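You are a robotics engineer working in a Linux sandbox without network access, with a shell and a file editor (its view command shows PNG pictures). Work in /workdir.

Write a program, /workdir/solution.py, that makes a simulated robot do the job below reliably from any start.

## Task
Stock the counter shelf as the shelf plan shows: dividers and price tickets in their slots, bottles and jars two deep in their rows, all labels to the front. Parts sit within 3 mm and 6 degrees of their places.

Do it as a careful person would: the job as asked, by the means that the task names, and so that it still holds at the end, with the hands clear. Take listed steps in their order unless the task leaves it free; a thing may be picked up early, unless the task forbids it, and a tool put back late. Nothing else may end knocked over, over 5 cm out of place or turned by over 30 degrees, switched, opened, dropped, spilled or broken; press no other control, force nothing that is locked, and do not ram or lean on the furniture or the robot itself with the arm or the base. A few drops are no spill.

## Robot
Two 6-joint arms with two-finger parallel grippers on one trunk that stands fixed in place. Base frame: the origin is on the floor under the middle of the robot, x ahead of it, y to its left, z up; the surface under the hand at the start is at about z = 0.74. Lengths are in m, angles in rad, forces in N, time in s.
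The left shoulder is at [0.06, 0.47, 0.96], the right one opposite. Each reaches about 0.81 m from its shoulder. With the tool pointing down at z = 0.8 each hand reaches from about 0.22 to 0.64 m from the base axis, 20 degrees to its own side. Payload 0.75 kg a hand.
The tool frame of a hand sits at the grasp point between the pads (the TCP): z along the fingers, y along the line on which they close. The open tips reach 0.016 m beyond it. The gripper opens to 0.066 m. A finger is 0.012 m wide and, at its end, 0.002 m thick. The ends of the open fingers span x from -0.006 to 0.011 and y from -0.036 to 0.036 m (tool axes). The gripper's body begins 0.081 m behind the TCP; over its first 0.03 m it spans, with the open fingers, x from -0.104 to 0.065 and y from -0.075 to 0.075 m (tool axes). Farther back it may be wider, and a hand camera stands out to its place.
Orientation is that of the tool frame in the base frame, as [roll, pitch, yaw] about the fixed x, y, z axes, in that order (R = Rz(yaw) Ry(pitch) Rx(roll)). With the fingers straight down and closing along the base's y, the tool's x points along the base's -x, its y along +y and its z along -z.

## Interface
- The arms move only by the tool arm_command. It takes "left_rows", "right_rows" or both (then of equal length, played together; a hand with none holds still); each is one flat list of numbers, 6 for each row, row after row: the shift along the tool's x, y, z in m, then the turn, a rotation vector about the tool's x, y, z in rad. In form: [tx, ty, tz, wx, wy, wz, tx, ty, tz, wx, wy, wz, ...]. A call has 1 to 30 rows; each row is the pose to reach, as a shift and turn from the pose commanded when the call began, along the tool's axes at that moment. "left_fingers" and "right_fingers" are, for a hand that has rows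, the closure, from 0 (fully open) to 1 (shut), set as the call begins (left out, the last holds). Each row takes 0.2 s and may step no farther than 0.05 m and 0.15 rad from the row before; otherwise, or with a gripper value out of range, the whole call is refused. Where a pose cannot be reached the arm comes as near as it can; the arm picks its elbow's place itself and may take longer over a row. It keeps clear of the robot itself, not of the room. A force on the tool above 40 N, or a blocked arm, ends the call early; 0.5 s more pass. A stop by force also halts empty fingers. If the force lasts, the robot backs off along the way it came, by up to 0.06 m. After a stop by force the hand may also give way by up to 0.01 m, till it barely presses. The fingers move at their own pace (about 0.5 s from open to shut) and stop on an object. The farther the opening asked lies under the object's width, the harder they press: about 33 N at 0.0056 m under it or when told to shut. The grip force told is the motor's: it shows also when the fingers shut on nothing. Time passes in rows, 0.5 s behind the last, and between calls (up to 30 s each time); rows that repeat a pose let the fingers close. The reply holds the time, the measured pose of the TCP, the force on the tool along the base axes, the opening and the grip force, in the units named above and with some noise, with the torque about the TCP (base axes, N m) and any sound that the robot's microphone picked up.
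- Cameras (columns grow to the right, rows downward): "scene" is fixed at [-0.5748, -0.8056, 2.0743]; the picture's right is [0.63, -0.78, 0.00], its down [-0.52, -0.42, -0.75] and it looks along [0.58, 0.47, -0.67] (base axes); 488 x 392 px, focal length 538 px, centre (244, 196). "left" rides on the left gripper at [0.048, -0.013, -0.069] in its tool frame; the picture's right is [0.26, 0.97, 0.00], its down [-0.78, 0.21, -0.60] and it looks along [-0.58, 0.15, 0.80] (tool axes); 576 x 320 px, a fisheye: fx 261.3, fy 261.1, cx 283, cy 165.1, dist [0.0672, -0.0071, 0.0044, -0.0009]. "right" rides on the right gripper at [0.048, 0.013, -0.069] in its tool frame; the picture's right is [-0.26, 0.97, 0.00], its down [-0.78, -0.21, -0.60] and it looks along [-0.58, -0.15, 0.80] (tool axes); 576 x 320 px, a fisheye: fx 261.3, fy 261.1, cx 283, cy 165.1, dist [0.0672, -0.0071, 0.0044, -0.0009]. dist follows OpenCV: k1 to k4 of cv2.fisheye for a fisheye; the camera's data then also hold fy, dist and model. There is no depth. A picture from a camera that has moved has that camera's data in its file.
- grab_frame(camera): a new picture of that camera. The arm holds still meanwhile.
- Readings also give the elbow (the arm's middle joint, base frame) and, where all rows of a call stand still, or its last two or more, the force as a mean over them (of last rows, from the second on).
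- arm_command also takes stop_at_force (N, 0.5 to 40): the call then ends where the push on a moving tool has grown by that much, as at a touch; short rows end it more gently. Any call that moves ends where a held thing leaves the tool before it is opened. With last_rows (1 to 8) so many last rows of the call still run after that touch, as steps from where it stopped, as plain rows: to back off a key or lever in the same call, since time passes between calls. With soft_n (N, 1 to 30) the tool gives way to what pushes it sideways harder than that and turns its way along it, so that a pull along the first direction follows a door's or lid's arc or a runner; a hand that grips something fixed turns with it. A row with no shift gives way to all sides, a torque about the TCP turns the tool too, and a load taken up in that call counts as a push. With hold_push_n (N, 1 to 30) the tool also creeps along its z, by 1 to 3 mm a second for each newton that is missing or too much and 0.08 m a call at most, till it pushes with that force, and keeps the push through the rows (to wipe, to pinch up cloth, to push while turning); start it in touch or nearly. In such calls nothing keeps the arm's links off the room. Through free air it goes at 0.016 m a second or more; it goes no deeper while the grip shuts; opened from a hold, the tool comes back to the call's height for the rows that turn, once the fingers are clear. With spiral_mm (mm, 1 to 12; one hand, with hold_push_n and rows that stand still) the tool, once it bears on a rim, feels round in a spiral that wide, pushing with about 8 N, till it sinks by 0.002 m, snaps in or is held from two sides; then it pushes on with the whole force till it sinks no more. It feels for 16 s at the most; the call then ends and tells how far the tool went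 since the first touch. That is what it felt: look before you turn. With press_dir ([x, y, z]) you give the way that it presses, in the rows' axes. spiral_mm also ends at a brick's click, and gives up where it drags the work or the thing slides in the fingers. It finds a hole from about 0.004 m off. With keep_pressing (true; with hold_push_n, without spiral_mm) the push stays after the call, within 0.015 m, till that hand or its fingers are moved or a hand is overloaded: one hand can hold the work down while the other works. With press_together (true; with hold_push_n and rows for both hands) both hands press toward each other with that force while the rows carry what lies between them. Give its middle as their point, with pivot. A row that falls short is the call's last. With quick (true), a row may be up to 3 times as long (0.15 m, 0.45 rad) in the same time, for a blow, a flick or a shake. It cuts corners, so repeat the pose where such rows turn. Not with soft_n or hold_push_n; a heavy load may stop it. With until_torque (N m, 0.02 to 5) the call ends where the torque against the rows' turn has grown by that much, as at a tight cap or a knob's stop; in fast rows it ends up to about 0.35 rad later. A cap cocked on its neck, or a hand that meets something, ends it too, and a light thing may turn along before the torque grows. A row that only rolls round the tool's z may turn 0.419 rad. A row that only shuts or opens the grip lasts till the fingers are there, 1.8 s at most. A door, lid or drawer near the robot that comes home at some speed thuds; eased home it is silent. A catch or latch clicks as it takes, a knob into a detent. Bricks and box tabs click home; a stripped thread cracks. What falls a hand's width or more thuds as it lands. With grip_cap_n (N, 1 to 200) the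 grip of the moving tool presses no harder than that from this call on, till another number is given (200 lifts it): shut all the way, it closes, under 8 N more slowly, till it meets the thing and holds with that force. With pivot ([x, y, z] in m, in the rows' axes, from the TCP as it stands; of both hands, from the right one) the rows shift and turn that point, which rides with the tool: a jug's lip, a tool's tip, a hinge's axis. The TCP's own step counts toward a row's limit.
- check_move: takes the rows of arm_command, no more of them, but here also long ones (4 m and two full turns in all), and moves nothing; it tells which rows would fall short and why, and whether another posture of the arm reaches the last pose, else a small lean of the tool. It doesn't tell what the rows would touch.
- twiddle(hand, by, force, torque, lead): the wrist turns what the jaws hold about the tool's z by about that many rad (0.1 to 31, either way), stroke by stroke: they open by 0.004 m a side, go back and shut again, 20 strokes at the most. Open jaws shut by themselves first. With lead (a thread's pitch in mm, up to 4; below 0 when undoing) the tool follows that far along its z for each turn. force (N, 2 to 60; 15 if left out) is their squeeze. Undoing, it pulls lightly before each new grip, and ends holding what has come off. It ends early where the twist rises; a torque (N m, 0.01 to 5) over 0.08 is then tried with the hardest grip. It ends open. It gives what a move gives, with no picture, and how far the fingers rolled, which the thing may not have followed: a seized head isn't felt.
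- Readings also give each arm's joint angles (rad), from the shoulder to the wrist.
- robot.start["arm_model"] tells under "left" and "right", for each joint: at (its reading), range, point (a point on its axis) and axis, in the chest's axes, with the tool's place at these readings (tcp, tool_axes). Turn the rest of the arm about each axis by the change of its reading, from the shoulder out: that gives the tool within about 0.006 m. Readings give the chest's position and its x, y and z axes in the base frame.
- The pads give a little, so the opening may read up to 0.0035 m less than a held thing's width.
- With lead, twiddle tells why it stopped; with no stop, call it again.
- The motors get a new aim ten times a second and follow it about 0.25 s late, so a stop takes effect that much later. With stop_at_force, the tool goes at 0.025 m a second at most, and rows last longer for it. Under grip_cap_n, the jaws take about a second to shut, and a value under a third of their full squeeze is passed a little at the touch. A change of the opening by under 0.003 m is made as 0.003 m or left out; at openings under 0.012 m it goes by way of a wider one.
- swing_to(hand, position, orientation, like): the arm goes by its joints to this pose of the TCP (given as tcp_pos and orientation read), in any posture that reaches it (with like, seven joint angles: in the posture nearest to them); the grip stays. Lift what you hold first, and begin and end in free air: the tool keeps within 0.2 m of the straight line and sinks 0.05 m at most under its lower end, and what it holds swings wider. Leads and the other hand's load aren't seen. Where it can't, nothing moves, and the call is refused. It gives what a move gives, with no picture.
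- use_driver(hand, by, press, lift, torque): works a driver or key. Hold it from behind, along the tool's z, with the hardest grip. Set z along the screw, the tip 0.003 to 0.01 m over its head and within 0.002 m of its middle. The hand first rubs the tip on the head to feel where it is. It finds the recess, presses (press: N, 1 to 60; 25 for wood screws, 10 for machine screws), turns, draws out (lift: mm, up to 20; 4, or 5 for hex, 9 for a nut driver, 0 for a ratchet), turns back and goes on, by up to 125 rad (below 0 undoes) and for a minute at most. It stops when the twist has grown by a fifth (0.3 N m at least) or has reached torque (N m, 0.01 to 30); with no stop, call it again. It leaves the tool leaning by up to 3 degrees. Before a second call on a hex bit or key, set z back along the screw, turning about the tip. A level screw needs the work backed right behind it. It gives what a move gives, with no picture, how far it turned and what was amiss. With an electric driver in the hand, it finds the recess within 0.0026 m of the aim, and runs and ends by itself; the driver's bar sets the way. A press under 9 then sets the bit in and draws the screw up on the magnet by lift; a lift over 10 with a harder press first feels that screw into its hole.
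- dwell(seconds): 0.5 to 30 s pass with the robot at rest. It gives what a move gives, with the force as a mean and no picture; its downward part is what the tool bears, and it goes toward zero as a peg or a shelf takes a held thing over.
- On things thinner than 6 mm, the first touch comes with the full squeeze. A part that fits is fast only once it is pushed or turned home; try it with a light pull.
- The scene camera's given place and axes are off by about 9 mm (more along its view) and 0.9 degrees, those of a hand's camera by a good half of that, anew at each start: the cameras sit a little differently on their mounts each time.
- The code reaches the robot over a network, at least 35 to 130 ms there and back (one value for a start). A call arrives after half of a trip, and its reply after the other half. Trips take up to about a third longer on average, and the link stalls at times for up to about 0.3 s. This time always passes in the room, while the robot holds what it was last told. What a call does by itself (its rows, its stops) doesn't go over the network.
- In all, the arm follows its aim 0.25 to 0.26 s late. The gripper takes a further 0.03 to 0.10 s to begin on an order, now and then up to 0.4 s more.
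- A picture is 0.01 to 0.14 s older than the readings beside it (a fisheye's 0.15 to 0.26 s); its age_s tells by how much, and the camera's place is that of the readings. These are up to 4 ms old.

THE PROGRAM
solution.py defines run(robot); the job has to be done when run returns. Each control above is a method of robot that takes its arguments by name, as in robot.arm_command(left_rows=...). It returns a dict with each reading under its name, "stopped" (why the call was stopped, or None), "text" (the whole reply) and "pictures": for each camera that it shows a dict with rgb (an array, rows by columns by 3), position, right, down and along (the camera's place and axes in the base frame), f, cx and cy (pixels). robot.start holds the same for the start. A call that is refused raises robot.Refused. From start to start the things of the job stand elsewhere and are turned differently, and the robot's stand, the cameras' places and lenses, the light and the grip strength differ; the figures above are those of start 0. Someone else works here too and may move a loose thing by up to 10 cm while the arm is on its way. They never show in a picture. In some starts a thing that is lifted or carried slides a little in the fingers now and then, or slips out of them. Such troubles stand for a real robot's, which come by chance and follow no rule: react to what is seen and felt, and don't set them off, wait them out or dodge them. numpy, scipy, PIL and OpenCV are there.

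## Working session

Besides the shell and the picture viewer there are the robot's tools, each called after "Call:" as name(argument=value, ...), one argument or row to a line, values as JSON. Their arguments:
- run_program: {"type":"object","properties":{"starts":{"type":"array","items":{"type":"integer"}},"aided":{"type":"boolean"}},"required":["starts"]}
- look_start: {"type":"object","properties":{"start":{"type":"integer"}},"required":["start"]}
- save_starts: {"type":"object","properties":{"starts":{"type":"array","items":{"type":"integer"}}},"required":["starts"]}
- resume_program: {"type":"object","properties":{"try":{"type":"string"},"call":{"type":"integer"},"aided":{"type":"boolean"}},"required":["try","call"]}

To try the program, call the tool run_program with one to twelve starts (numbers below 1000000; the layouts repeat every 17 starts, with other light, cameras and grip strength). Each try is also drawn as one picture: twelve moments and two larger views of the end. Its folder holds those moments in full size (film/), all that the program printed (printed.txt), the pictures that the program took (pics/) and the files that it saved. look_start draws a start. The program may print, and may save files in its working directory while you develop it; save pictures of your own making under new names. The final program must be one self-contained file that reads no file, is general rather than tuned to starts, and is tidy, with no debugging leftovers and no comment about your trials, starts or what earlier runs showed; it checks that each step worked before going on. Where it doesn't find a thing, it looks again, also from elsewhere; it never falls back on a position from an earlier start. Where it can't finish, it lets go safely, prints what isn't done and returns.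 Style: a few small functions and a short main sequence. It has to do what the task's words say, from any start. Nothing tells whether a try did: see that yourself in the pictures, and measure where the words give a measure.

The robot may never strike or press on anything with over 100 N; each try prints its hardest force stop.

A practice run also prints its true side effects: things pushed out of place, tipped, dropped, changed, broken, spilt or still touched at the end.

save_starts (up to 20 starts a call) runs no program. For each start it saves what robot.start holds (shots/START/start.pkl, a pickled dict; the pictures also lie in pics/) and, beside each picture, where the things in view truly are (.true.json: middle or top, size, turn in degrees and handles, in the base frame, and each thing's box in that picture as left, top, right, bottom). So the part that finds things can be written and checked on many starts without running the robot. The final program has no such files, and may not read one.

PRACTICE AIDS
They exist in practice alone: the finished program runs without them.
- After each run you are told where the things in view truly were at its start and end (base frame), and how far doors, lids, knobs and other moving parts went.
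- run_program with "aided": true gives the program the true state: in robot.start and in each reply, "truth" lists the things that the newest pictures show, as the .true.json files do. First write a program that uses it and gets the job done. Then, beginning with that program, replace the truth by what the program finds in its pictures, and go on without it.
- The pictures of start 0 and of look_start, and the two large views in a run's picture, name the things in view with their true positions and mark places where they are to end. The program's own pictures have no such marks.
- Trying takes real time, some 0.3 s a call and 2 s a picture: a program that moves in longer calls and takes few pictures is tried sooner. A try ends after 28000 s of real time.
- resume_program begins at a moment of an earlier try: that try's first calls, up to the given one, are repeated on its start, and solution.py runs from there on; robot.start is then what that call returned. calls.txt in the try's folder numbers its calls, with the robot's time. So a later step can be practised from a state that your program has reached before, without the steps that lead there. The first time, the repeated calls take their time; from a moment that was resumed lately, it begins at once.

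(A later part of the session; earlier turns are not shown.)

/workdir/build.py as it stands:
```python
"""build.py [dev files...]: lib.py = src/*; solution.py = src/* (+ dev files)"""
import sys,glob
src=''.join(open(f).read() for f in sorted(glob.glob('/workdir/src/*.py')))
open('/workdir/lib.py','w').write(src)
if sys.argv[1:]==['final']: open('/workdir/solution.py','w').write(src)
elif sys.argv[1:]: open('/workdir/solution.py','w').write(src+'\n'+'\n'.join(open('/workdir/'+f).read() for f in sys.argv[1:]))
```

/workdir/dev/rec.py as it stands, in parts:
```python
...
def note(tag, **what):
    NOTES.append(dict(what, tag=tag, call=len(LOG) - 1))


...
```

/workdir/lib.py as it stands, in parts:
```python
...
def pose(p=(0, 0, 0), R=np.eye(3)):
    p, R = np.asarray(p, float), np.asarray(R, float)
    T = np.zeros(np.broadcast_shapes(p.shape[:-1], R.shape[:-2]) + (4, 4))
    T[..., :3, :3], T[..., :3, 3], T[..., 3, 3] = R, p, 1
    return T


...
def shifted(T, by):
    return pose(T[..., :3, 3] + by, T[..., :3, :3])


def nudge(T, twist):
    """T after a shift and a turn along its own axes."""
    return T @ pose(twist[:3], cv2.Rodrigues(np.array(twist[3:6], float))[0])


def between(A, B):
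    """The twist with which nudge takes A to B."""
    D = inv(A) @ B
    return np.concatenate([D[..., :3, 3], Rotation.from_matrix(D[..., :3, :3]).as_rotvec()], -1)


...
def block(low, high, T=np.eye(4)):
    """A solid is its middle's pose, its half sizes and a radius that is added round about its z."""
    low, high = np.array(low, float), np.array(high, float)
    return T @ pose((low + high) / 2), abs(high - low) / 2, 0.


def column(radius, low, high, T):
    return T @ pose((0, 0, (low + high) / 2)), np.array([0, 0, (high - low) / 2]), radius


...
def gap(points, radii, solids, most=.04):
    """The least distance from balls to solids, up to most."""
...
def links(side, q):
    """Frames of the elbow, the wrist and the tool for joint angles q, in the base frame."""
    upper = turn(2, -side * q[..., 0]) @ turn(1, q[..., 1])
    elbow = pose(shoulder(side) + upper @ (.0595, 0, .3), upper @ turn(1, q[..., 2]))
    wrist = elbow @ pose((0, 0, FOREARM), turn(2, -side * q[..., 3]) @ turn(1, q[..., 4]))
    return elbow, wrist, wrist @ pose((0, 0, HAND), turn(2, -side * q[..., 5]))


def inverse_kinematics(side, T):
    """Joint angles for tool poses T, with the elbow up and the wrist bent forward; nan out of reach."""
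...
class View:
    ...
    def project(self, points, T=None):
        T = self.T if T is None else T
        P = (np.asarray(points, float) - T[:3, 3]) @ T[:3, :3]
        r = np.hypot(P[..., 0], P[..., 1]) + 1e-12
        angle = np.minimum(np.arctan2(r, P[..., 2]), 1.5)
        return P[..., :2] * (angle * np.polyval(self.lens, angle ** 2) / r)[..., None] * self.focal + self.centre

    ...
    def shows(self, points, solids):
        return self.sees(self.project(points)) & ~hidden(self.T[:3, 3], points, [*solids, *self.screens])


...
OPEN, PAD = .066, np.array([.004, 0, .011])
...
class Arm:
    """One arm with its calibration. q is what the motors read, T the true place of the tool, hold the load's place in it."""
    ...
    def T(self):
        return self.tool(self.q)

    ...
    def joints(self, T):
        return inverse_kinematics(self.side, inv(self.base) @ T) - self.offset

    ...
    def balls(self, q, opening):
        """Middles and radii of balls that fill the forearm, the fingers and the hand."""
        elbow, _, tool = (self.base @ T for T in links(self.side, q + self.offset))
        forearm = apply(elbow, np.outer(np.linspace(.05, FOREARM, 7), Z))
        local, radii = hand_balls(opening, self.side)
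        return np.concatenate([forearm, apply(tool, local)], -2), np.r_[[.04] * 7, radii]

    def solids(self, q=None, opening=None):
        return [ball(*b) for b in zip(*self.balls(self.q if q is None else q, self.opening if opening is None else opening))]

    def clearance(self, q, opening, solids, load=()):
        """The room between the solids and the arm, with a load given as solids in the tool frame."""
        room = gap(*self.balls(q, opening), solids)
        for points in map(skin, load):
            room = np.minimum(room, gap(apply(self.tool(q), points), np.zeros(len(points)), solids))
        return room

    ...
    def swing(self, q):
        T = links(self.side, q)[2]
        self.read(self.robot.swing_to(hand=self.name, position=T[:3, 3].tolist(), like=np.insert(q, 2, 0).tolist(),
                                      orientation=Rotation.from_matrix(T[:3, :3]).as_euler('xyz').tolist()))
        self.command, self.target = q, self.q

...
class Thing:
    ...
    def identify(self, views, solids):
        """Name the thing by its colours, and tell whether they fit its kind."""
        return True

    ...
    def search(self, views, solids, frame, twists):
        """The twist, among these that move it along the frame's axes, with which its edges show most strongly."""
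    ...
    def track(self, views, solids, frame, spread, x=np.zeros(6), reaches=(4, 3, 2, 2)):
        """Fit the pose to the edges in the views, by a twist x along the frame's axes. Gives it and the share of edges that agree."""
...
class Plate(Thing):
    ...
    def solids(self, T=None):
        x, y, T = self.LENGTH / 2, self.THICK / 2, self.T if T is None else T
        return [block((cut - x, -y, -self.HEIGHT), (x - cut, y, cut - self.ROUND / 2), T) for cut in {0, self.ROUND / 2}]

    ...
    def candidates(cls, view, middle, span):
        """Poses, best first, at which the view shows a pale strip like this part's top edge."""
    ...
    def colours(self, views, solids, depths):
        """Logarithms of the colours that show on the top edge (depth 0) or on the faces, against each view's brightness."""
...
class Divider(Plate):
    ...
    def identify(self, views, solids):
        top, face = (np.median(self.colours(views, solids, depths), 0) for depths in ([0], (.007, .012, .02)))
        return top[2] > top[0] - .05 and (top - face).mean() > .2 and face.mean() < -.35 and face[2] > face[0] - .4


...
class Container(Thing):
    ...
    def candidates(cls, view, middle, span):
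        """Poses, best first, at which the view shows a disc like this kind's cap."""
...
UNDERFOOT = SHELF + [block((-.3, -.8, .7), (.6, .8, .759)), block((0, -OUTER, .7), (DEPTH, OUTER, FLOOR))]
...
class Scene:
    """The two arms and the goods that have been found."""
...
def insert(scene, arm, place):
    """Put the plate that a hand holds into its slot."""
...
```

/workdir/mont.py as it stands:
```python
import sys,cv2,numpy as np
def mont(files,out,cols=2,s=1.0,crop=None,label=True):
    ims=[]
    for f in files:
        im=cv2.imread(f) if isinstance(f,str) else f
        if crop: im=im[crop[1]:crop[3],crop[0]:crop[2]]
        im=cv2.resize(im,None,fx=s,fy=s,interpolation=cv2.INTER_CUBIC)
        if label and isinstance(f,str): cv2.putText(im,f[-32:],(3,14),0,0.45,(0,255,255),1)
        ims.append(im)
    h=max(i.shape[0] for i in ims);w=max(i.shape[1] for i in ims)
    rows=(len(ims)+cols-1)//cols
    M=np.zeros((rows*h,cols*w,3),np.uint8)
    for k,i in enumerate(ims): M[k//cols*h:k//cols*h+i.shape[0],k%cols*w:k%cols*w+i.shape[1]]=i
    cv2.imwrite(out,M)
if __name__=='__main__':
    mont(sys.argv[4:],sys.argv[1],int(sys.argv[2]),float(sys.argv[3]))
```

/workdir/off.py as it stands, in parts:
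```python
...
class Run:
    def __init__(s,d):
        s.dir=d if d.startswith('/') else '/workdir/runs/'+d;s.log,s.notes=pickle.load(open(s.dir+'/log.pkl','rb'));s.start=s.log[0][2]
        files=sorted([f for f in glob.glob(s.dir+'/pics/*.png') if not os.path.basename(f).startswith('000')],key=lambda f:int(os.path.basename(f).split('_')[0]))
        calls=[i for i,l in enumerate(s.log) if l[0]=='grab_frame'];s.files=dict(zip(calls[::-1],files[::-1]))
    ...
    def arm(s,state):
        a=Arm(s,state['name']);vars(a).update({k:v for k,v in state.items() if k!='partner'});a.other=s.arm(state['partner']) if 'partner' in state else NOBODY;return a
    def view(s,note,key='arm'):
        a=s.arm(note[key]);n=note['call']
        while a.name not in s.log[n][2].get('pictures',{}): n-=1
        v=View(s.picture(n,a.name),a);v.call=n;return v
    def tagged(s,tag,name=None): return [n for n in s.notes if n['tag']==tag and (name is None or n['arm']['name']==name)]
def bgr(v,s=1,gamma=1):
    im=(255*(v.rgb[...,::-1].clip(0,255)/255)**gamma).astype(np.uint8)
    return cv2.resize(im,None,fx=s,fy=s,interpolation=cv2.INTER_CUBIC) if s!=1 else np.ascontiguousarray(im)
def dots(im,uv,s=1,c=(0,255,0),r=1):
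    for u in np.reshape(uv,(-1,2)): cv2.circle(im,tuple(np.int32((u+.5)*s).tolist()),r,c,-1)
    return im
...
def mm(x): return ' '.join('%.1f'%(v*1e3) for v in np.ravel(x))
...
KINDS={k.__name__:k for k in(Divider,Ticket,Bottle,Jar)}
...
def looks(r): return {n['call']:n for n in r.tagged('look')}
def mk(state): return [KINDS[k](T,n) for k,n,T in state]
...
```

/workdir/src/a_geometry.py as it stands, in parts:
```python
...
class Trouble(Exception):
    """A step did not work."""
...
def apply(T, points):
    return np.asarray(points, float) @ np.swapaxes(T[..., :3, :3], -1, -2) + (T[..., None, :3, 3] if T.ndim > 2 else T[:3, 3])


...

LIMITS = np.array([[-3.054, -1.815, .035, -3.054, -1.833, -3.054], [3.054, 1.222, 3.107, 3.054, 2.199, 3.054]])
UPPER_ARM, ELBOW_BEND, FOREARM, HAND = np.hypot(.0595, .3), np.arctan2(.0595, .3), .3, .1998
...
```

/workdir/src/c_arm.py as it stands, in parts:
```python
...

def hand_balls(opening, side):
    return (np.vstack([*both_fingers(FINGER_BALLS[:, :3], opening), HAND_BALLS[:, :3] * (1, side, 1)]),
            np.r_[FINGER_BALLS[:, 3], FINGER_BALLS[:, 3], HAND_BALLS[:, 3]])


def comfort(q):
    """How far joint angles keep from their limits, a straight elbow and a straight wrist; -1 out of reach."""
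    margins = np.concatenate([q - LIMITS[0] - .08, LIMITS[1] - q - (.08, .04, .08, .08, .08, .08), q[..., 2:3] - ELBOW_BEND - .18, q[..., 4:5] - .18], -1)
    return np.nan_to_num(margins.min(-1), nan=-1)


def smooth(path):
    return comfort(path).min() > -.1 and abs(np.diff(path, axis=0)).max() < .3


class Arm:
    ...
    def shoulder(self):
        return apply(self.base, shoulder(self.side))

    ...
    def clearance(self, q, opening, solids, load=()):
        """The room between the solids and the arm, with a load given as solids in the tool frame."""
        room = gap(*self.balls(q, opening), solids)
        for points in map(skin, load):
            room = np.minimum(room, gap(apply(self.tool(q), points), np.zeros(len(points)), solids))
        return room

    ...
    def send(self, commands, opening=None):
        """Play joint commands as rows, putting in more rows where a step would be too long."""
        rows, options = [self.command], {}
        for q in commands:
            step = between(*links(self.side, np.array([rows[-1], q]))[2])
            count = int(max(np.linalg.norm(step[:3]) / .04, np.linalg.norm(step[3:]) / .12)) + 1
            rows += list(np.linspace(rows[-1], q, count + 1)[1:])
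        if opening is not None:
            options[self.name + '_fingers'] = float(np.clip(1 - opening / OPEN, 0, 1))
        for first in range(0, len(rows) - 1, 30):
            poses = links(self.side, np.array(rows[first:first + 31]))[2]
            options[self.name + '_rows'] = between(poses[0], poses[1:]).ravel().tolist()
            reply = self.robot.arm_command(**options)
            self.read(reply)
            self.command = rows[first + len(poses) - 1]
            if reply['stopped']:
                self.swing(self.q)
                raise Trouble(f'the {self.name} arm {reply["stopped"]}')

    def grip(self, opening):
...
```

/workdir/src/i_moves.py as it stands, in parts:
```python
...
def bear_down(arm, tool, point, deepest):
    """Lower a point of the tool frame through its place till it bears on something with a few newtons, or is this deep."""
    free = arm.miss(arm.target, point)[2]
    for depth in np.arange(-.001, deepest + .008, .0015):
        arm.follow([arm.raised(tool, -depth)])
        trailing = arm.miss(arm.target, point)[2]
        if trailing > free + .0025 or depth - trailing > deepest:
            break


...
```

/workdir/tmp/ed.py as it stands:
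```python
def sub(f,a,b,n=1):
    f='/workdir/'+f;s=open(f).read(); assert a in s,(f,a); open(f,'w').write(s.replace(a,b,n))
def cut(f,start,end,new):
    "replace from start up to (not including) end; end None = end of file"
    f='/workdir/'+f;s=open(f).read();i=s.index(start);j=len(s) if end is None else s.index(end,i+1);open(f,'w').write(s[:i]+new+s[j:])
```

```bash
cd /workdir && export OMP_NUM_THREADS=1 OPENBLAS_NUM_THREADS=1 && cat > tmp/tx2.py <<'E'
import sys;sys.path.insert(0,'/workdir')
from off import *
for d,cs in (('015_start8',(356,357)),('015_start2',(374,376))):
    r=Run(d)
    for c in cs:
        x=r.log[c][2];print(c,x['text'].replace('\n',' ; ')[:900]);print({k:len(v)//6 for k,v in r.log[c][1].items() if 'rows' in k},list(x)[:30] if c==356 else '')
# how often do replies hold other words
import collections,re
C=collections.Counter()
for d in glob.glob('/workdir/runs/01[2-5]_*'):
    r=Run(d)
    for l in r.log:
        for line in l[2].get('text','').split('\n'):
            if not re.match(r'(time|left_|right_|chest)',line): C[re.sub(r'[-\d.]+','#',line)[:200]]+=1
for k,v in C.most_common(20): print(v,k)
E
python3 tmp/tx2.py
```

```text
356 time: 837.1 ; left_tcp_pos: [0.3343, 0.0066, 0.9373] ; left_orientation: [-3.119, -0.407, -1.616] ; left_force: [-0.8, 1.2, 0.2] ; left_ft_torque: [0.05, 0.01, 0.0] ; left_opening: 0.003 ; left_finger_force: 33.3 ; left_joint angles: [0.953, 0.447, 0.0, 1.407, 0.279, 0.965, 2.36] ; left_elbow: [0.166, 0.3201, 1.2052] ; right_tcp_pos: [0.26, -0.207, 0.9262] ; right_orientation: [-3.025, -0.272, -0.717] ; right_force: [-0.2, -0.3, -2.9] ; right_ft_torque: [-0.09, 0.02, 0.0] ; right_opening: 0.0241 ; right_finger_force: 0.0 ; right_joint angles: [1.096, -0.024, 0.0, 2.096, -0.34, 1.044, -1.176] ; right_elbow: [0.084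, -0.424, 1.261] ; right joints allow a turn about the tool's z of: [4.189, -1.745] ; chest position: [-0.0001, -0.0001, 0.9599] ; chest axes: [[1.0, 0.0, 0.0], [0.0, 1.0, 0.0], [0.0, 0.0, 1.0]]
{'right_rows': 30} ['stopped', 'text', 'time', 'left_tcp_pos', 'left_orientation', 'left_force', 'left_ft_torque', 'left_opening', 'left_finger_force', 'left_joint angles', 'left_elbow', 'right_tcp_pos', 'right_orientation', 'right_force', 'right_ft_torque', 'right_opening', 'right_finger_force', 'right_joint angles', 'right_elbow', "right joints allow a turn about the tool's z of", 'chest position', 'chest axes', 'truth', 'pictures']
357 time: 841.1 ; left_tcp_pos: [0.3344, 0.0066, 0.9368] ; left_orientation: [-3.121, -0.407, -1.614] ; left_force: [-0.8, 0.2, 0.2] ; left_mean force: [-0.63, 0.64, 0.2] ; left_ft_torque: [0.04, 0.01, 0.0] ; left_opening: 0.003 ; left_finger_force: 32.7 ; left_joint angles: [0.953, 0.449, 0.0, 1.407, 0.279, 0.965, 2.36] ; left_elbow: [0.1669, 0.3202, 1.205] ; right_tcp_pos: [0.2779, -0.0987, 0.9979] ; right_orientation: [-3.039, 0.62, -1.508] ; right_force: [1.1, 0.6, 2.4] ; right_mean force: [0.91, 0.71, 2.35] ; right_ft_torque: [-0.09, 0.08, 0.07] ; right_opening: 0.0241 ; right_finger_force: 0.0 ; right_joint angles: [0.894, -0.049, 0.0, 1.969, 0.487, 0.733, -0.991] ; right_elbow: [0.088, -0.4349, 1.2629] ; right joints allow a turn about the tool's z of: [4.014, -1.92] ; chest position: [-0.0001, -0.0001, 0.9599] ; chest axes: [[1.0, 0.0, 0.0], [0.0, 1.0, 0.0], [0.0, 0.0, 1.0]]
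{'right_rows': 17} 
374 time: 903.9 ; left_tcp_pos: [0.3722, -0.1212, 0.9066] ; left_orientation: [-3.08, 0.857, 2.96] ; left_force: [-2.8, 11.0, -0.1] ; left_mean force: [-2.54, 9.6, -0.16] ; left_ft_torque: [-0.07, -0.04, -0.1] ; left_opening: 0.0655 ; left_finger_force: 0.0 ; left_joint angles: [1.278, 0.96, 0.0, 0.764, -0.831, 1.052, 1.361] ; left_elbow: [0.1411, 0.2019, 1.0829] ; right_tcp_pos: [0.4393, -0.1285, 0.8544] ; right_orientation: [-3.123, -0.016, 1.594] ; right_force: [-0.8, -0.4, 0.3] ; right_mean force: [-1.15, -1.17, 1.33] ; right_ft_torque: [-0.05, 0.01, -0.01] ; right_opening: 0.004 ; right_finger_force: 31.7 ; right_joint angles: [0.723, 0.658, 0.0, 1.276, 0.026, 1.21, 2.26] ; right_elbow: [0.233, -0.3171, 1.1611] ; left joints allow a turn about the tool's z of: [4.363, -1.571] ; chest position: [-0.0, 0.0, 0.9601] ; chest axes: [[1.0, 0.0, 0.0], [0.0, 1.0, 0.0], [0.0, 0.0, 1.0]]
{'left_rows': 27} 
376 time: 905.3 ; left_tcp_pos: [0.3721, -0.1214, 0.9067] ; left_orientation: [-3.078, 0.857, 2.96] ; left_force: [-3.0, 8.8, -0.4] ; left_ft_torque: [-0.09, -0.04, -0.09] ; left_opening: 0.0655 ; left_finger_force: 0.1 ; left_joint angles: [1.278, 0.96, 0.0, 0.763, -0.831, 1.054, 1.361] ; left_elbow: [0.1411, 0.2019, 1.0829] ; right_tcp_pos: [0.4406, -0.1271, 0.8532] ; right_orientation: [-3.126, 0.012, 1.592] ; right_force: [-4.2, -4.9, 0.3] ; right_ft_torque: [0.1, -0.06, -0.02] ; right_opening: 0.004 ; right_finger_force: 31.0 ; right_joint angles: [0.733, 0.679, 0.0, 1.243, 0.002, 1.239, 2.281] ; right_elbow: [0.2352, -0.3128, 1.1561] ; right hand out of reach, approached as far as the arm can: row 3 (row 3: the arm would meet the other arm; short by 0.007 m and 0.052 rad) ; right joints allow a turn about the tool's z of: [0.698, -2.443] ; chest position: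 [-0.0, 0.0, 0.9601] ; chest ax
{'right_rows': 5} 
2506 left joints allow a turn about the tool's z of: [#, #]
1462 right joints allow a turn about the tool's z of: [#, #]
899 taken
8 right hand out of reach, approached as far as the arm can: row # (row #: the arm would meet the other arm; short by # m and # rad)
7 left hand out of reach, approached as far as the arm can: row # (row #: the arm would meet the robot's body; short by # m and # rad)
7 the right forearm leant on something, up to # N
4 stops so far: #, the hardest at # N
2 stops so far: #
2 right hand out of reach, approached as far as the arm can: row # (row #: the arm would meet the robot's body; short by # m and # rad)
1 stopped in row # (left hand): the arm was blocked (hand on the other arm); the commanded pose is now the measured one
1 stopped in row # (left hand): the force on the tool passed its limit at # N (the readings are from after the stop); the commanded pose is now the measured one
1 stopped in row # (right hand): the force on the tool passed its limit at # N (the readings are from after the stop); the commanded pose is now the measured one
```

```bash
cd /workdir && export OMP_NUM_THREADS=1 OPENBLAS_NUM_THREADS=1 && cat > tmp/tx3.py <<'E'
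import sys;sys.path.insert(0,'/workdir')
from off import *
import re
for d in sorted(glob.glob('/workdir/runs/'+sys.argv[1])):
    r=Run(d);cal={h:r.arm(r.tagged('cal',h)[-1]['arm']) for h in('left','right') if r.tagged('cal',h)}
    for c,l in enumerate(r.log):
        for line in l[2].get('text','').split('\n'):
            if 'out of reach' in line or 'leant' in line:
                x=l[2];h='left' if 'left_rows' in l[1] else 'right';side=1 if h=='left' else -1
                q={k:np.delete(x[k+'_joint angles'],2) for k in('left','right')}
                m=re.search(r'row (\d+):',line);extra=''
                F=[n for n in r.tagged('follow') if n['call']>=c and n['name']==h][:1]
                if m and F:
                    # commanded pose of that row
                    prev=[n for n in r.tagged('follow') if n['call']<c and n['name']==h][-1]
                    if prev['call']==c-1 or True:
                        rows=np.reshape(l[1][h+'_rows'],(-1,6));T=nudge(links(side,prev['command'])[2],rows[int(m[1])-1]);qq=inverse_kinematics(side,T);e,w,_=links(side,qq)
                        extra='q %s tcp %s w %s'%(qq.round(2),T[:3,3].round(2),w[:3,3].round(2))
                        if len(cal)==2:
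                            a,b=cal[h],cal['left' if h=='right' else 'right'];extra+=' gap %.3f'%a.clearance(qq,x[h+'_opening'],b.solids(q[b.name],x[b.name+'_opening']))
                print(d[-11:],c,h[0],line[-75:],extra)
E
python3 tmp/tx3.py '01[2-5]_*' | cut -c1-230 | awk 'NR<=12 || /body/'
```

```text
/012_start0 61 r row 2: the arm would meet the robot's body; short by 0.005 m and 0.035 rad) q [ 1.71  0.58  1.78 -1.21  1.42 -0.74] tcp [ 0.19 -0.05  0.89] w [ 0.   -0.05  0.96] gap 0.040
/013_start2 246 l (row 11: the arm would meet the robot's body; short by 0.007 m and 0.0 rad) q [ 0.9   0.16  2.55 -1.63  0.39 -0.78] tcp [0.31 0.27 0.81] w [0.2  0.29 0.97] gap 0.040
/013_start2 248 l  (row 6: the arm would meet the robot's body; short by 0.003 m and 0.0 rad) q [ 0.89  0.19  2.56 -1.68  0.39 -0.74] tcp [0.31 0.28 0.8 ] w [0.21 0.29 0.97] gap 0.040
/013_start2 249 l  (row 7: the arm would meet the robot's body; short by 0.003 m and 0.0 rad) q [ 0.89  0.2   2.56 -1.69  0.4  -0.72] tcp [0.31 0.28 0.8 ] w [0.21 0.29 0.96] gap 0.040
/013_start2 250 l  (row 7: the arm would meet the robot's body; short by 0.004 m and 0.0 rad) q [ 0.89  0.21  2.56 -1.7   0.4  -0.71] tcp [0.31 0.28 0.79] w [0.21 0.29 0.96] gap 0.040
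/015_start2 267 l (row 10: the arm would meet the robot's body; short by 0.003 m and 0.0 rad) q [ 0.9   0.14  2.55 -1.57  0.4  -0.84] tcp [0.31 0.27 0.81] w [0.2  0.29 0.98] gap 0.040
/015_start2 269 l  (row 6: the arm would meet the robot's body; short by 0.003 m and 0.0 rad) q [ 0.88  0.19  2.56 -1.66  0.4  -0.75] tcp [0.32 0.28 0.8 ] w [0.21 0.29 0.97] gap 0.040
/015_start2 270 l  (row 7: the arm would meet the robot's body; short by 0.004 m and 0.0 rad) q [ 0.88  0.2   2.56 -1.68  0.4  -0.73] tcp [0.32 0.28 0.8 ] w [0.21 0.29 0.96] gap 0.040
/015_start2 376 r 3 (row 3: the arm would meet the other arm; short by 0.007 m and 0.052 rad) q [ 0.76  0.71  1.18 -0.05  1.29  2.32] tcp [ 0.44 -0.12  0.85] w [ 0.44 -0.11  1.05] gap 0.001
/015_start2 377 r w 1 (row 1: the arm would meet the other arm; short by 0.008 m and 0.0 rad) q [ 0.77  0.74  1.17 -0.07  1.31  2.34] tcp [ 0.44 -0.12  0.84] w [ 0.44 -0.1   1.04] gap -0.007
/015_start2 378 r 3 (row 3: the arm would meet the other arm; short by 0.008 m and 0.017 rad) q [ 0.78  0.74  1.16 -0.07  1.32  2.34] tcp [ 0.44 -0.12  0.84] w [ 0.44 -0.1   1.04] gap -0.010
/015_start2 379 r 3 (row 3: the arm would meet the other arm; short by 0.006 m and 0.017 rad) q [ 0.79  0.75  1.15 -0.08  1.33  2.35] tcp [ 0.43 -0.12  0.84] w [ 0.44 -0.09  1.04] gap -0.014
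/015_start8 353 r ow 17: the arm would meet the robot's body; short by 0.006 m and 0.035 rad) q [ 0.07  0.14  0.86 -1.48  2.02 -2.2 ] tcp [ 0.36 -0.63  1.35] w [ 0.41 -0.45  1.41] gap 0.040
```

```bash
cd /workdir && ls runs/015_start2/film runs/015_start8/film | tr '\n' ' '; python3 - <<'E'
import cv2,glob,numpy as np
a=cv2.imread('/workdir/runs/015_start2/film.png');b=cv2.imread('/workdir/runs/015_start8/film.png')
cv2.imwrite('/workdir/tmp/a.png',np.vstack([a[600:],b[600:]]))
E
```

```text
runs/015_start2/film: 00_0s.png 01_47s.png 02_96s.png 03_145s.png 04_224s.png 05_312s.png 06_438s.png 07_608s.png 08_840s.png 09_987s.png 10_1157s.png 11_1330s.png  runs/015_start8/film: 00_0s.png 01_35s.png 02_84s.png 03_111s.png 04_148s.png 05_201s.png 06_283s.png 07_349s.png 08_436s.png 09_541s.png 10_749s.png 11_852s.png 
```

View /workdir/tmp/a.png

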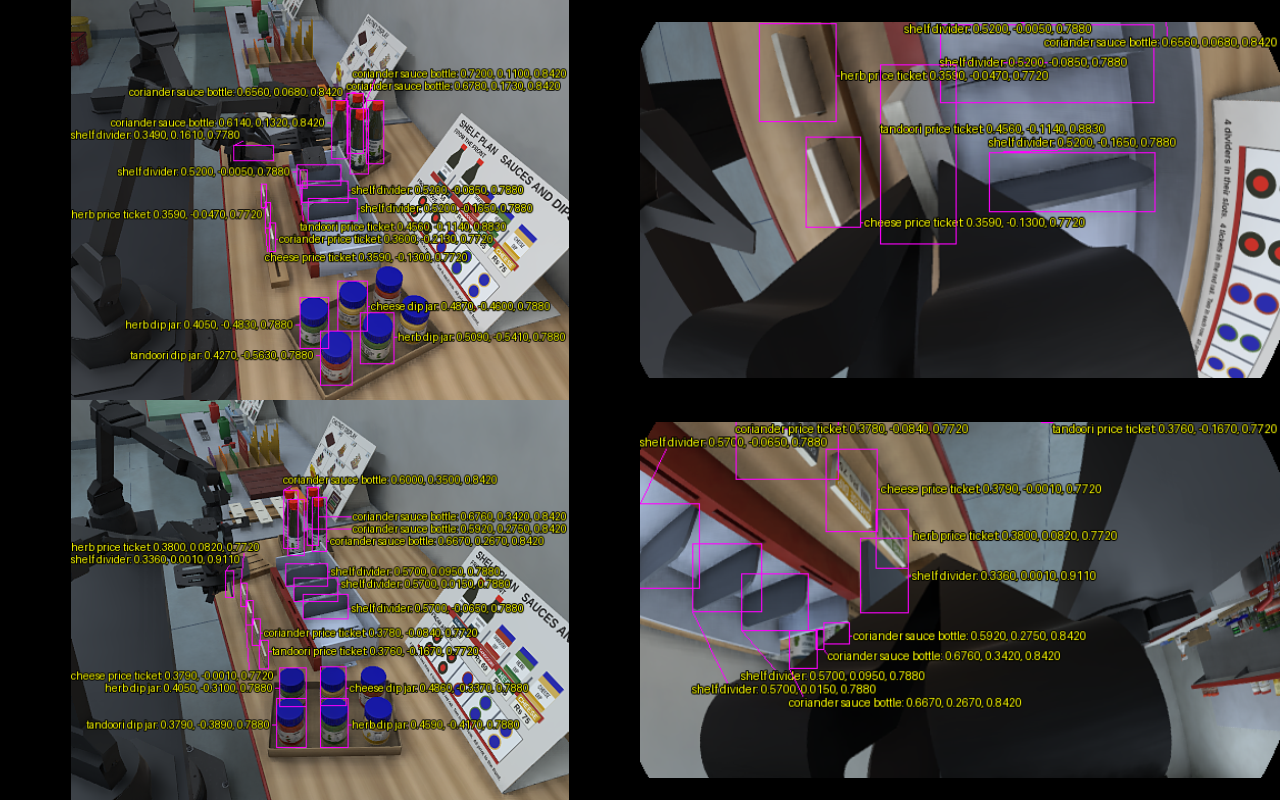

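```bash
cd /workdir && cat > dev/probe.py <<'E'
@recorded
def run(robot):
    scene = Scene(robot)
    for arm in scene.arms:
        arm.swing(arm.joints(shifted(arm.T, Z * max(1.06 - arm.T[2, 3], 0))))
    for arm in scene.arms:
        arm.swing(arm.joints(arm.home))
    rng = np.random.default_rng(0)
    for k in range(700):
        arm = scene.arms[k % 2]
        while True:
            q = rng.uniform((-.6, -.9, .5, -2.6, .25, -2.9), (2, 1.15, 2.95, 2.6, 2.1, 2.9))
            T = links(arm.side, q)[2]
            if T[2, 3] > .76 and T[0, 3] > .05 and T[2, 2] < .4: break
        path = np.linspace(arm.command, q, 31)
        poses = links(arm.side, path)[2]
        try:
            r = robot.check_move(**{arm.name + '_rows': between(poses[0], poses[1:]).ravel().tolist()})
            note('probe', name=arm.name, path=path, text=r['text'])
        except robot.Refused as e:
            note('probe', name=arm.name, path=path, text='refused ' + str(e))
E
python3 build.py dev/rec.py dev/common.py dev/probe.py
```

```text
(no output)
```

Call:
run_program(
  starts=[0],
)

```text
start 0: the program ran to its end; ended at 68 s after 704 calls; force stops 0; side effects: none; picture: runs/016_start0/film.png
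truly, at the start (base frame, m): shelf divider middle [0.411, 0.341, 0.778], turned 13.0 degrees; shelf divider middle [0.42, 0.304, 0.778], turned 13.0 degrees; shelf divider middle [0.429, 0.267, 0.778], turned 13.0 degrees; shelf divider middle [0.437, 0.23, 0.778], turned 13.0 degrees; herb price ticket middle [0.378, 0.078, 0.772], turned -98.0 degrees; cheese price ticket middle [0.366, -0.004, 0.772], turned -98.0 degrees; coriander price ticket middle [0.354, -0.087, 0.772], turned -98.0 degrees; tandoori price ticket middle [0.343, -0.169, 0.772], turned -98.0 degrees; coriander sauce bottle middle [0.619, 0.32, 0.842], turned -69.0 degrees; coriander sauce bottle middle [0.6, 0.247, 0.842], turned -114.0 degrees; coriander sauce bottle middle [0.692, 0.301, 0.842], turned -154.0 degrees; coriander sauce bottle middle [0.673, 0.228, 0.842], turned -84.0 degrees; herb dip jar middle [0.382, -0.296, 0.788], turned -136.0 degrees; tandoori dip jar middle [0.359, -0.377, 0.788], turned -91.0 degrees; cheese dip jar middle [0.464, -0.319, 0.788], turned -66.0 degrees; herb dip jar middle [0.441, -0.4, 0.788], turned -101.0 degrees
truly, at the end (base frame, m): shelf divider middle [0.411, 0.341, 0.778], turned 13.0 degrees; shelf divider middle [0.42, 0.304, 0.778], turned 13.0 degrees; shelf divider middle [0.429, 0.267, 0.778], turned 13.0 degrees; shelf divider middle [0.437, 0.23, 0.778], turned 13.0 degrees; herb price ticket middle [0.378, 0.078, 0.772], turned -98.0 degrees; cheese price ticket middle [0.366, -0.004, 0.772], turned -98.0 degrees; coriander price ticket middle [0.354, -0.087, 0.772], turned -98.0 degrees; tandoori price ticket middle [0.343, -0.169, 0.772], turned -98.0 degrees; coriander sauce bottle middle [0.619, 0.32, 0.842], turned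 -69.0 degrees; coriander sauce bottle middle [0.6, 0.247, 0.842], turned -114.0 degrees; coriander sauce bottle middle [0.692, 0.301, 0.842], turned -154.0 degrees; coriander sauce bottle middle [0.673, 0.228, 0.842], turned -84.0 degrees; herb dip jar middle [0.382, -0.296, 0.788], turned -136.0 degrees; tandoori dip jar middle [0.359, -0.377, 0.788], turned -91.0 degrees; cheese dip jar middle [0.464, -0.319, 0.788], turned -66.0 degrees; herb dip jar middle [0.441, -0.4, 0.788], turned -101.0 degrees
```

```bash
cd /workdir && export OMP_NUM_THREADS=1 OPENBLAS_NUM_THREADS=1 && cat > tmp/p1.py <<'E'
import sys;sys.path.insert(0,'/workdir')
from off import *
import re,collections
r=Run('016_start0');P=r.tagged('probe')
C=collections.Counter(re.sub(r'[-\d.]+','#',re.sub(r'(row \d+[^;]*?; )+','',n['text']))[:160] for n in P)
for k,v in C.most_common(6): print(v,k)
print([n['text'][:400] for n in P if 'body' in n['text']][0])
for n in [n for n in P if 'body' in n['text']][:40]:
    m=re.search(r'row (\d+)[^;]*body',n['text']);q=n['path'][int(m[1])];side=1 if n['name']=='left' else -1;e,w,T=links(side,q)
    print(n['name'][0],m[1],q.round(2),w[:3,3].round(2),T[:3,3].round(2))
E
python3 tmp/p1.py
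```

```text
551 every row is in reach
41 right hand would fall short: short by # m and # rad; another posture of the arm reaches the last pose)
34 left hand would fall short: short by # m and # rad; another posture of the arm reaches the last pose)
29 left hand would fall short: short by # m and # rad; no clear posture reaches the last pose from here)
25 right hand would fall short: short by # m and # rad; no clear posture reaches the last pose from here)
12 right hand would fall short: short by # m and # rad; no clear posture reaches the last pose from here; it does with the tool turned by [#, #, #] rad about the b
left hand would fall short: row 14, 15, 16, 17, 18, 19, 20, 21, 22, 23, 24, 25, 26, 27, 28, 29, 30 (row 14: the arm would meet the robot's body; short by 0.01 m and 0.087 rad; no clear posture reaches the last pose from here)
l 14 [ 0.31  0.11  2.42 -0.35  1.48 -0.48] [0.31 0.39 1.  ] [0.19 0.5  0.88]
r 21 [ 0.21 -0.19  2.64  0.23  1.   -1.05] [ 0.25 -0.43  1.04] [ 0.19 -0.41  0.85]
l 27 [ 1.12  0.59  2.42 -0.83  1.71 -1.43] [0.17 0.24 0.88] [0.24 0.43 0.89]
l 16 [ 0.42  0.13  2.55 -0.41  1.06 -0.34] [0.27 0.38 0.98] [0.21 0.48 0.82]
l 27 [ 1.45  0.65  1.52 -0.16  1.76  0.94] [ 0.12 -0.    0.99] [0.13 0.14 0.86]
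l 26 [ 1.04  0.18  2.27  0.09  1.18 -1.07] [0.21 0.21 1.01] [0.15 0.28 0.84]
r 25 [0.81 0.03 2.47 0.66 0.86 2.1 ] [ 0.23 -0.29  1.02] [ 0.15 -0.24  0.84]
l 15 [ 0.68 -0.3   2.51 -0.19  1.72 -1.41] [0.22 0.34 1.09] [0.14 0.45 0.95]
l 19 [ 0.54 -0.01  2.42 -0.11  1.73  0.09] [0.28 0.34 1.04] [0.15 0.44 0.93]
l 22 [-0.37  0.66  2.4  -1.43  1.77 -1.03] [0.3  0.56 0.86] [0.2  0.73 0.9 ]
l 23 [ 1.32  0.52  1.88 -0.49  1.58  0.93] [0.16 0.08 0.97] [0.22 0.23 0.85]
r 26 [ 1.6   0.12  2.67 -0.74  1.66  1.33] [ 0.05 -0.27  0.97] [ 0.19 -0.41  0.94]
l 22 [ 0.98 -0.02  2.4   0.25  0.78  0.6 ] [0.21 0.25 1.04] [0.18 0.24 0.85]
l 30 [ 1.18  0.31  2.12 -0.24  0.45 -1.18] [0.19 0.15 1.  ] [0.23 0.11 0.81]
r 30 [ 0.41  0.65  2.19  0.97  1.68 -0.59] [ 0.35 -0.34  0.88] [ 0.18 -0.24  0.86]
l 26 [ 0.5   0.54  2.67  1.81  1.72 -0.89] [0.22 0.38 0.89] [0.17 0.19 0.91]
l 28 [ 0.26 -0.85  2.74 -0.87  1.8   2.5 ] [0.15 0.44 1.11] [0.12 0.61 1.  ]
r 26 [ 0.77  0.52  2.53  1.63  1.65 -0.77] [ 0.22 -0.31  0.89] [ 0.09 -0.16  0.91]
r 17 [ 0.13 -0.71  2.58 -0.22  1.56 -0.71] [ 0.2  -0.45  1.14] [ 0.15 -0.5   0.95]
r 23 [0.35 0.62 2.17 0.69 1.58 0.19] [ 0.37 -0.36  0.89] [ 0.19 -0.29  0.84]
r 27 [-0.11  0.76  2.64  1.26  1.86 -1.03] [ 0.23 -0.49  0.85] [ 0.21 -0.3   0.92]
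r 22 [-0.29  0.12  2.54 -0.51  1.09 -1.01] [ 0.28 -0.54  0.99] [ 0.17 -0.59  0.83]
r 25 [ 0.77 -0.16  2.59  0.22  0.62  1.81] [ 0.21 -0.33  1.04] [ 0.21 -0.29  0.84]
r 30 [-0.43  0.37  2.5  -0.71  1.08 -1.14] [ 0.28 -0.57  0.93] [ 0.14 -0.63  0.8 ]
l 24 [ 1.11 -0.28  2.66 -0.22  0.65 -0.3 ] [0.14 0.31 1.05] [0.18 0.3  0.85]
r 16 [ 0.68 -0.03  2.43 -0.1   1.6  -0.99] [ 0.26 -0.31  1.04] [ 0.15 -0.42  0.91]
r 21 [ 0.47  0.5   2.47 -0.53  1.61  1.55] [ 0.28 -0.36  0.9 ] [ 0.18 -0.53  0.88]
l 28 [ 1.62  0.25  2.2  -1.49  0.48  2.45] [0.04 0.15 1.  ] [0.13 0.04 0.86]
l 20 [ 1.05  0.27  2.62 -0.73  1.44  1.52] [0.16 0.29 0.94] [0.21 0.47 0.88]
r 25 [-0.45  0.56  2.43  0.65  1.37  2.21] [ 0.29 -0.58  0.89] [ 0.21 -0.41  0.82]
l 22 [ 0.41 -0.59  2.71 -0.42  1.3   1.59] [0.19 0.42 1.09] [0.18 0.51 0.91]
r 30 [ 1.24  0.05  2.61 -1.31  0.59  0.88] [ 0.13 -0.27  0.99] [ 0.25 -0.26  0.83]
r 18 [ 0.4   0.14  2.41 -0.33  1.73  1.09] [ 0.31 -0.37  1.  ] [ 0.17 -0.49  0.92]
l 22 [ 0.36  0.39  2.49 -0.56  1.68 -1.88] [0.29 0.38 0.92] [0.17 0.54 0.9 ]
r 26 [ 1.26  0.35  2.55 -1.68  1.23  0.24] [ 0.13 -0.25  0.93] [ 0.32 -0.27  0.87]
l 17 [ 0.82  0.31  2.31 -0.34  1.67  0.15] [0.26 0.25 0.97] [0.19 0.42 0.89]
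l 22 [-0.31  0.45  2.7  -1.29  1.57  1.31] [0.23 0.52 0.9 ] [0.12 0.69 0.91]
l 27 [ 0.59  0.56  2.14  0.67  1.72 -1.5 ] [0.34 0.28 0.91] [0.15 0.27 0.87]
r 28 [ 0.85  0.28  2.38 -0.36  1.23 -2.05] [ 0.24 -0.26  0.97] [ 0.21 -0.4   0.82]
r 28 [ 1.04  0.69  1.89 -0.11  1.73  1.96] [ 0.26 -0.13  0.9 ] [ 0.19 -0.3   0.82]
```

```bash
cd /workdir && export OMP_NUM_THREADS=1 OPENBLAS_NUM_THREADS=1 && cat > tmp/p2.py <<'E'
import sys;sys.path.insert(0,'/workdir')
from off import *
import re,collections
r=Run('016_start0');P=r.tagged('probe')
A={h:Arm(r,h) for h in('left','right')}
free,hit=[],[]
print(collections.Counter(re.search(r'\(row \d+: ([^;]*)',n['text'])[1] for n in P if 'short' in n['text']))
for n in P:
    a=A[n['name']];m=re.search(r'\(row (\d+): ([^;]*)',n['text']);k=int(m[1]) if m else 31
    B,rad=a.balls(n['path'],OPEN);B=B*(1,a.side,1)
    free+=[(q,b) for q,b in zip(n['path'][5:k],B[5:k])]
    if m and 'body' in m[2]: hit.append((n['path'][k],B[k]))
pickle.dump((free,hit,rad),open('/workdir/tmp/probe.pkl','wb'))
F=np.array([b for q,b in free]);H=np.array([b for q,b in hit]);print(F.shape,H.shape)
import matplotlib;matplotlib.use('Agg');import matplotlib.pyplot as plt
E
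python3 tmp/p2.py 2>&1 | tail -4; cat > tmp/p3.py <<'E'
import sys;sys.path.insert(0,'/workdir')
from off import *
free,hit,rad=pickle.load(open('/workdir/tmp/probe.pkl','rb'))
F=np.array([b for q,b in free]).reshape(-1,3);R=np.tile(rad,len(free));H=np.array([b for q,b in hit])
# free space: least x reached (surface) by y band and z band
for z0,z1 in((.74,.8),(.8,.84),(.84,.88),(.88,.92),(.92,.96),(.96,1.0),(1.0,1.05)):
    row=[]
    for y0 in np.arange(-.1,.8,.08):
        m=(F[:,2]>z0)&(F[:,2]<z1)&(F[:,1]>y0)&(F[:,1]<y0+.08);row.append('%5.2f'%(F[m,0]-R[m]).min() if m.any() else '    -')
    print(z0,' '.join(row))
print('     ',' '.join('%5.2f'%(y+.04) for y in np.arange(-.1,.8,.08)))
E
python3 tmp/p3.py
```

```text
  File "/workdir/tmp/p2.py", line 15, in <module>
    import matplotlib;matplotlib.use('Agg');import matplotlib.pyplot as plt
    ^^^^^^^^^^^^^^^^^
ModuleNotFoundError: No module named 'matplotlib'
0.74  0.35  0.34  0.33  0.22  0.20  0.20  0.20  0.16  0.19  0.16  0.30  0.54
0.8  0.33  0.24  0.12  0.18  0.12  0.12  0.17  0.18  0.12  0.11  0.29  0.27
0.84  0.30  0.03  0.09  0.09  0.09  0.07  0.15  0.16  0.11  0.10  0.15  0.26
0.88  0.15 -0.13 -0.02  0.05  0.04  0.05  0.12  0.13  0.08  0.08  0.14  0.26
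0.92  0.12 -0.10 -0.11  0.01  0.03  0.06  0.08  0.10  0.09  0.10  0.12  0.35
0.96  0.08 -0.06 -0.10  0.02  0.01  0.01  0.02  0.10  0.08  0.13  0.17  0.32
1.0 -0.04 -0.03 -0.09 -0.09  0.00  0.01  0.07  0.06  0.06  0.11  0.10  0.35
      -0.06  0.02  0.10  0.18  0.26  0.34  0.42  0.50  0.58  0.66  0.74  0.82
```

```bash
cd /workdir && export OMP_NUM_THREADS=1 OPENBLAS_NUM_THREADS=1 && cat > tmp/p4.py <<'E'
import sys;sys.path.insert(0,'/workdir')
from off import *
from scipy.optimize import minimize
free,hit,rad=pickle.load(open('/workdir/tmp/probe.pkl','rb'))
F=np.array([b for q,b in free]);H=np.array([b for q,b in hit]);QH=np.array([q for q,b in hit]);QF=np.array([q for q,b in free])
keep=(F[...,0]-rad).min(1)<.24;F=F[keep];QF=QF[keep]
def model(p):
    return [block((-.3,-p[2],0),(p[0],p[2],p[1])),column(p[3],0,p[4],pose((.06,.47,0))),block((-.3,.47-p[7],0),(p[5],.47+p[7],p[6]))]
def g(B,p): return gap(B,rad,model(p),.06)
def cost(p): return (np.maximum(-g(F,p),0)*1e3).clip(0,15).sum()*.3+(np.maximum(g(H,p),0)*1e3).clip(0,25).sum()
rng=np.random.default_rng(0);p=np.array([.1,.87,.6,.07,1.,.16,.86,.1]);c=cost(p)
for i in range(1500):
    n=p+rng.normal(size=8)*.01*(rng.random(8)<.35);k=cost(n)
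    if k<=c: p,c=n,k
print(p.round(3),c);gh=g(H,p);print(np.percentile(gh,[10,50,75,90]).round(3),np.percentile(g(F,p),[0,.5,2]).round(3))
for q,x,b in zip(QH,gh,H):
    if x>.012: print(q.round(2),'%.3f'%x,b[7].round(2))
E
timeout 550 python3 tmp/p4.py
```

```text
[0.177 0.835 0.602 0.077 0.95  0.161 0.896 0.061] 137.20824158186707
[-0.013 -0.003 -0.     0.002] [-0.013  0.006  0.026]
[ 0.26 -0.85  2.74 -0.87  1.8   2.5 ] 0.040 [0.09 0.6  0.98]
[ 0.85  0.28  2.38 -0.36  1.23 -2.05] 0.014 [0.22 0.43 0.84]
[ 1.37  0.31  2.46 -0.74  1.91 -1.41] 0.040 [0.21 0.41 0.99]
[ 0.37 -0.51  2.6  -0.48  1.77 -1.34] 0.030 [0.11 0.55 0.98]
```

```bash
cd /workdir && export OMP_NUM_THREADS=1 OPENBLAS_NUM_THREADS=1 && python3 - <<'E'
import sys;sys.path.insert(0,'tmp')
from ed import *
sub('src/a_geometry.py',"[3.054, 1.222, 3.107, 3.054, 2.199, 3.054]","[3.054, 1.222, 3.107, 3.054, 1.85, 3.054]")
sub('src/c_arm.py',"q[..., 2:3] - ELBOW_BEND - .18,","(q[..., 2:3] - ELBOW_BEND - .18) * .45,")
sub('src/c_arm.py',"    return comfort(path).min() > -.1 and","    return comfort(path).min() > -.07 and")
sub('src/c_arm.py','''

def hand_balls''','''# The trunk in the base frame: its bar, and the two shoulders on it.
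TRUNK = [block((-.3, -.62, 0), (.177, .62, .84))] + [solid for side in (1, -1) for solid in (
    block((-.1, .4 * side, 0), (.162, .54 * side, .9)), column(.08, -.2, .06, pose(shoulder(side))))]


def hand_balls''')
sub('src/c_arm.py','''        """The room between the solids and the arm, with a load given as solids in the tool frame."""
''','''        """The room between the arm and the solids or the trunk, with a load given as solids in the tool frame."""
        solids = [*solids, *((self.base @ T, half, radius) for T, half, radius in TRUNK)]
''')
sub('src/c_arm.py','''            if reply['stopped']:
                self.swing(self.q)
                raise Trouble(f'the {self.name} arm {reply["stopped"]}')
''','''            if reply['stopped'] or 'out of reach' in reply['text']:
                self.swing(self.q)
                raise Trouble(f'the {self.name} arm {reply["stopped"] or "falls short"}')
''')
sub('src/i_moves.py',"if trailing > free + .0025 or","if trailing > max(free, 0) + .0025 or")
E
python3 build.py; cat > tmp/s5.py <<'E'
import sys;sys.path.insert(0,'/workdir')
from off import *
r=Run(sys.argv[1]);n=[n for n in r.tagged('sort') if n['kind']==sys.argv[2]][-1];L=looks(r);V=[r.view(L[c]) for c in n['views']];kind=KINDS[sys.argv[2]]
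sc=Scene(r);sc.things=mk(n['things']);ims=[]
for v in V:
    im=bgr(v,1,.7);out=[]
    for T in kind.candidates(v,np.array(kind.SOUGHT_AT),.28)[:12]:
        t=kind(T);sh=v.shows(T[None,:3,3],UNDERFOOT)[0];t.T,s=t.track(V,UNDERFOOT,T,kind.STANDING,reaches=(6,4,3,2))
        top,face=(np.median(t.colours(V,UNDERFOOT,d),0) for d in([0],(.007,.012,.02)))
        if s>.4: out.append('%s %.2f %d %s %s'%(mm(t.T[:2,3]),s,t.identify(V,UNDERFOOT),top.round(2),face.round(2)))
        dots(im,v.project(apply(t.T,[[-.06,0,0],[0,0,0],[.06,0,0]])),1,(0,255,0) if s>.5 else (0,0,255),2)
    print('\n'.join(out));print();ims.append(im)
mont(ims,'/workdir/tmp/a.png',3)
E
python3 tmp/s5.py 015_start2 Divider | head -24; cd tmp; (timeout 560 python3 fake2.py 0 1 2 3 4 5 6 7 > f0.txt 2>&1 &  timeout 560 python3 fake2.py 8 9 10 11 12 13 14 15 16 > f1.txt 2>&1; wait); cat f0.txt f1.txt | cut -c1-250
```

```text
-80.3 282.8 0.66 0 [-0.08 -0.06  0.01] [-0.24 -0.32 -0.38]
-76.1 320.5 0.78 1 [-0.1  -0.06  0.03] [-0.58 -0.67 -0.69]
-72.2 358.3 0.76 1 [-0.11 -0.07  0.  ] [-0.61 -0.67 -0.68]
-72.8 50.5 0.48 0 [0.61 0.58 0.53] [ 0.15  0.14 -0.08]
-68.3 396.2 0.68 1 [-0.11 -0.08 -0.02] [-0.69 -0.71 -0.67]

-72.2 358.3 0.76 1 [-0.11 -0.07  0.  ] [-0.61 -0.67 -0.68]
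-68.3 396.2 0.66 1 [-0.11 -0.09 -0.02] [-0.69 -0.71 -0.67]
-76.0 320.5 0.77 1 [-0.1  -0.06  0.03] [-0.58 -0.66 -0.69]
-80.3 282.7 0.66 0 [-0.08 -0.06  0.01] [-0.23 -0.32 -0.38]

-80.3 282.8 0.67 0 [-0.09 -0.06  0.01] [-0.23 -0.32 -0.38]
-76.1 320.5 0.76 1 [-0.11 -0.06  0.03] [-0.58 -0.67 -0.69]
-72.3 358.3 0.74 1 [-0.12 -0.07  0.  ] [-0.61 -0.68 -0.68]
-68.3 396.2 0.67 1 [-0.11 -0.09 -0.02] [-0.69 -0.71 -0.67]
119.6 199.2 0.45 0 [-0.    0.05  0.18] [0.03 0.03 0.09]

-72.1 358.3 0.76 1 [-0.11 -0.07  0.01] [-0.61 -0.67 -0.68]
-76.1 320.5 0.77 1 [-0.1  -0.06  0.03] [-0.58 -0.67 -0.69]
-68.3 396.2 0.68 1 [-0.11 -0.08 -0.02] [-0.69 -0.71 -0.67]
-80.4 282.8 0.65 0 [-0.08 -0.06  0.01] [-0.24 -0.32 -0.38]

-76.9 320.6 0.76 1 [-0.1  -0.06  0.03] [-0.58 -0.67 -0.69]
-72.8 358.3 0.78 1 [-0.12 -0.08 -0.  ] [-0.61 -0.68 -0.68]
L 0: lllrlr rlrr llll rrrrrr 18 18 rows 3566 27s
L 1: llllr llrr llll rrrrrr 18 18 rows 3345 27s
L 2: llrlrlr rrrr llll rrrrrr 18 18 rows 3747 27s
L 3: llllr lrll llll rrrrrr 18 18 rows 3338 27s
L 4: llrlrlr rrrr llll rrrrrr 18 18 rows 3895 25s
L 5: llll llrl llll rrrrrr 18 18 rows 3259 26s
L 6: lllrlr rlrr llll rrrrrr 18 18 rows 3536 34s
L 7: llrlrlr rrlr llll rrrrrr 18 18 rows 3691 29s
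L 8: lllrlr rlrr llll rrrrrr 18 18 rows 3459 25s
L 9: llll lrll llll rrrrrr 18 18 rows 3254 23s
L 10: lno hand can bring the divider to its slot ['move_plate', 'plan_plate'] divider [0.0898 0.12   0.82  ]
1 18 rows 170 0s
L 11: lllrlr llrlr llll rrrrrr 18 18 rows 3797 26s
L 12: lllrlr rlrr llll rrrrrr 18 18 rows 3610 26s
L 13: lllrlr rlrr llll rrrrrr 18 18 rows 3626 27s
L 14: lllrlr rrlr llll rrrrrr 18 18 rows 3717 32s
L 15: llll lrll llll rrrrrr 18 18 rows 3212 29s
L 16: lllrlr rrlr lll rrrrr 16 16 rows 3301 23s
```

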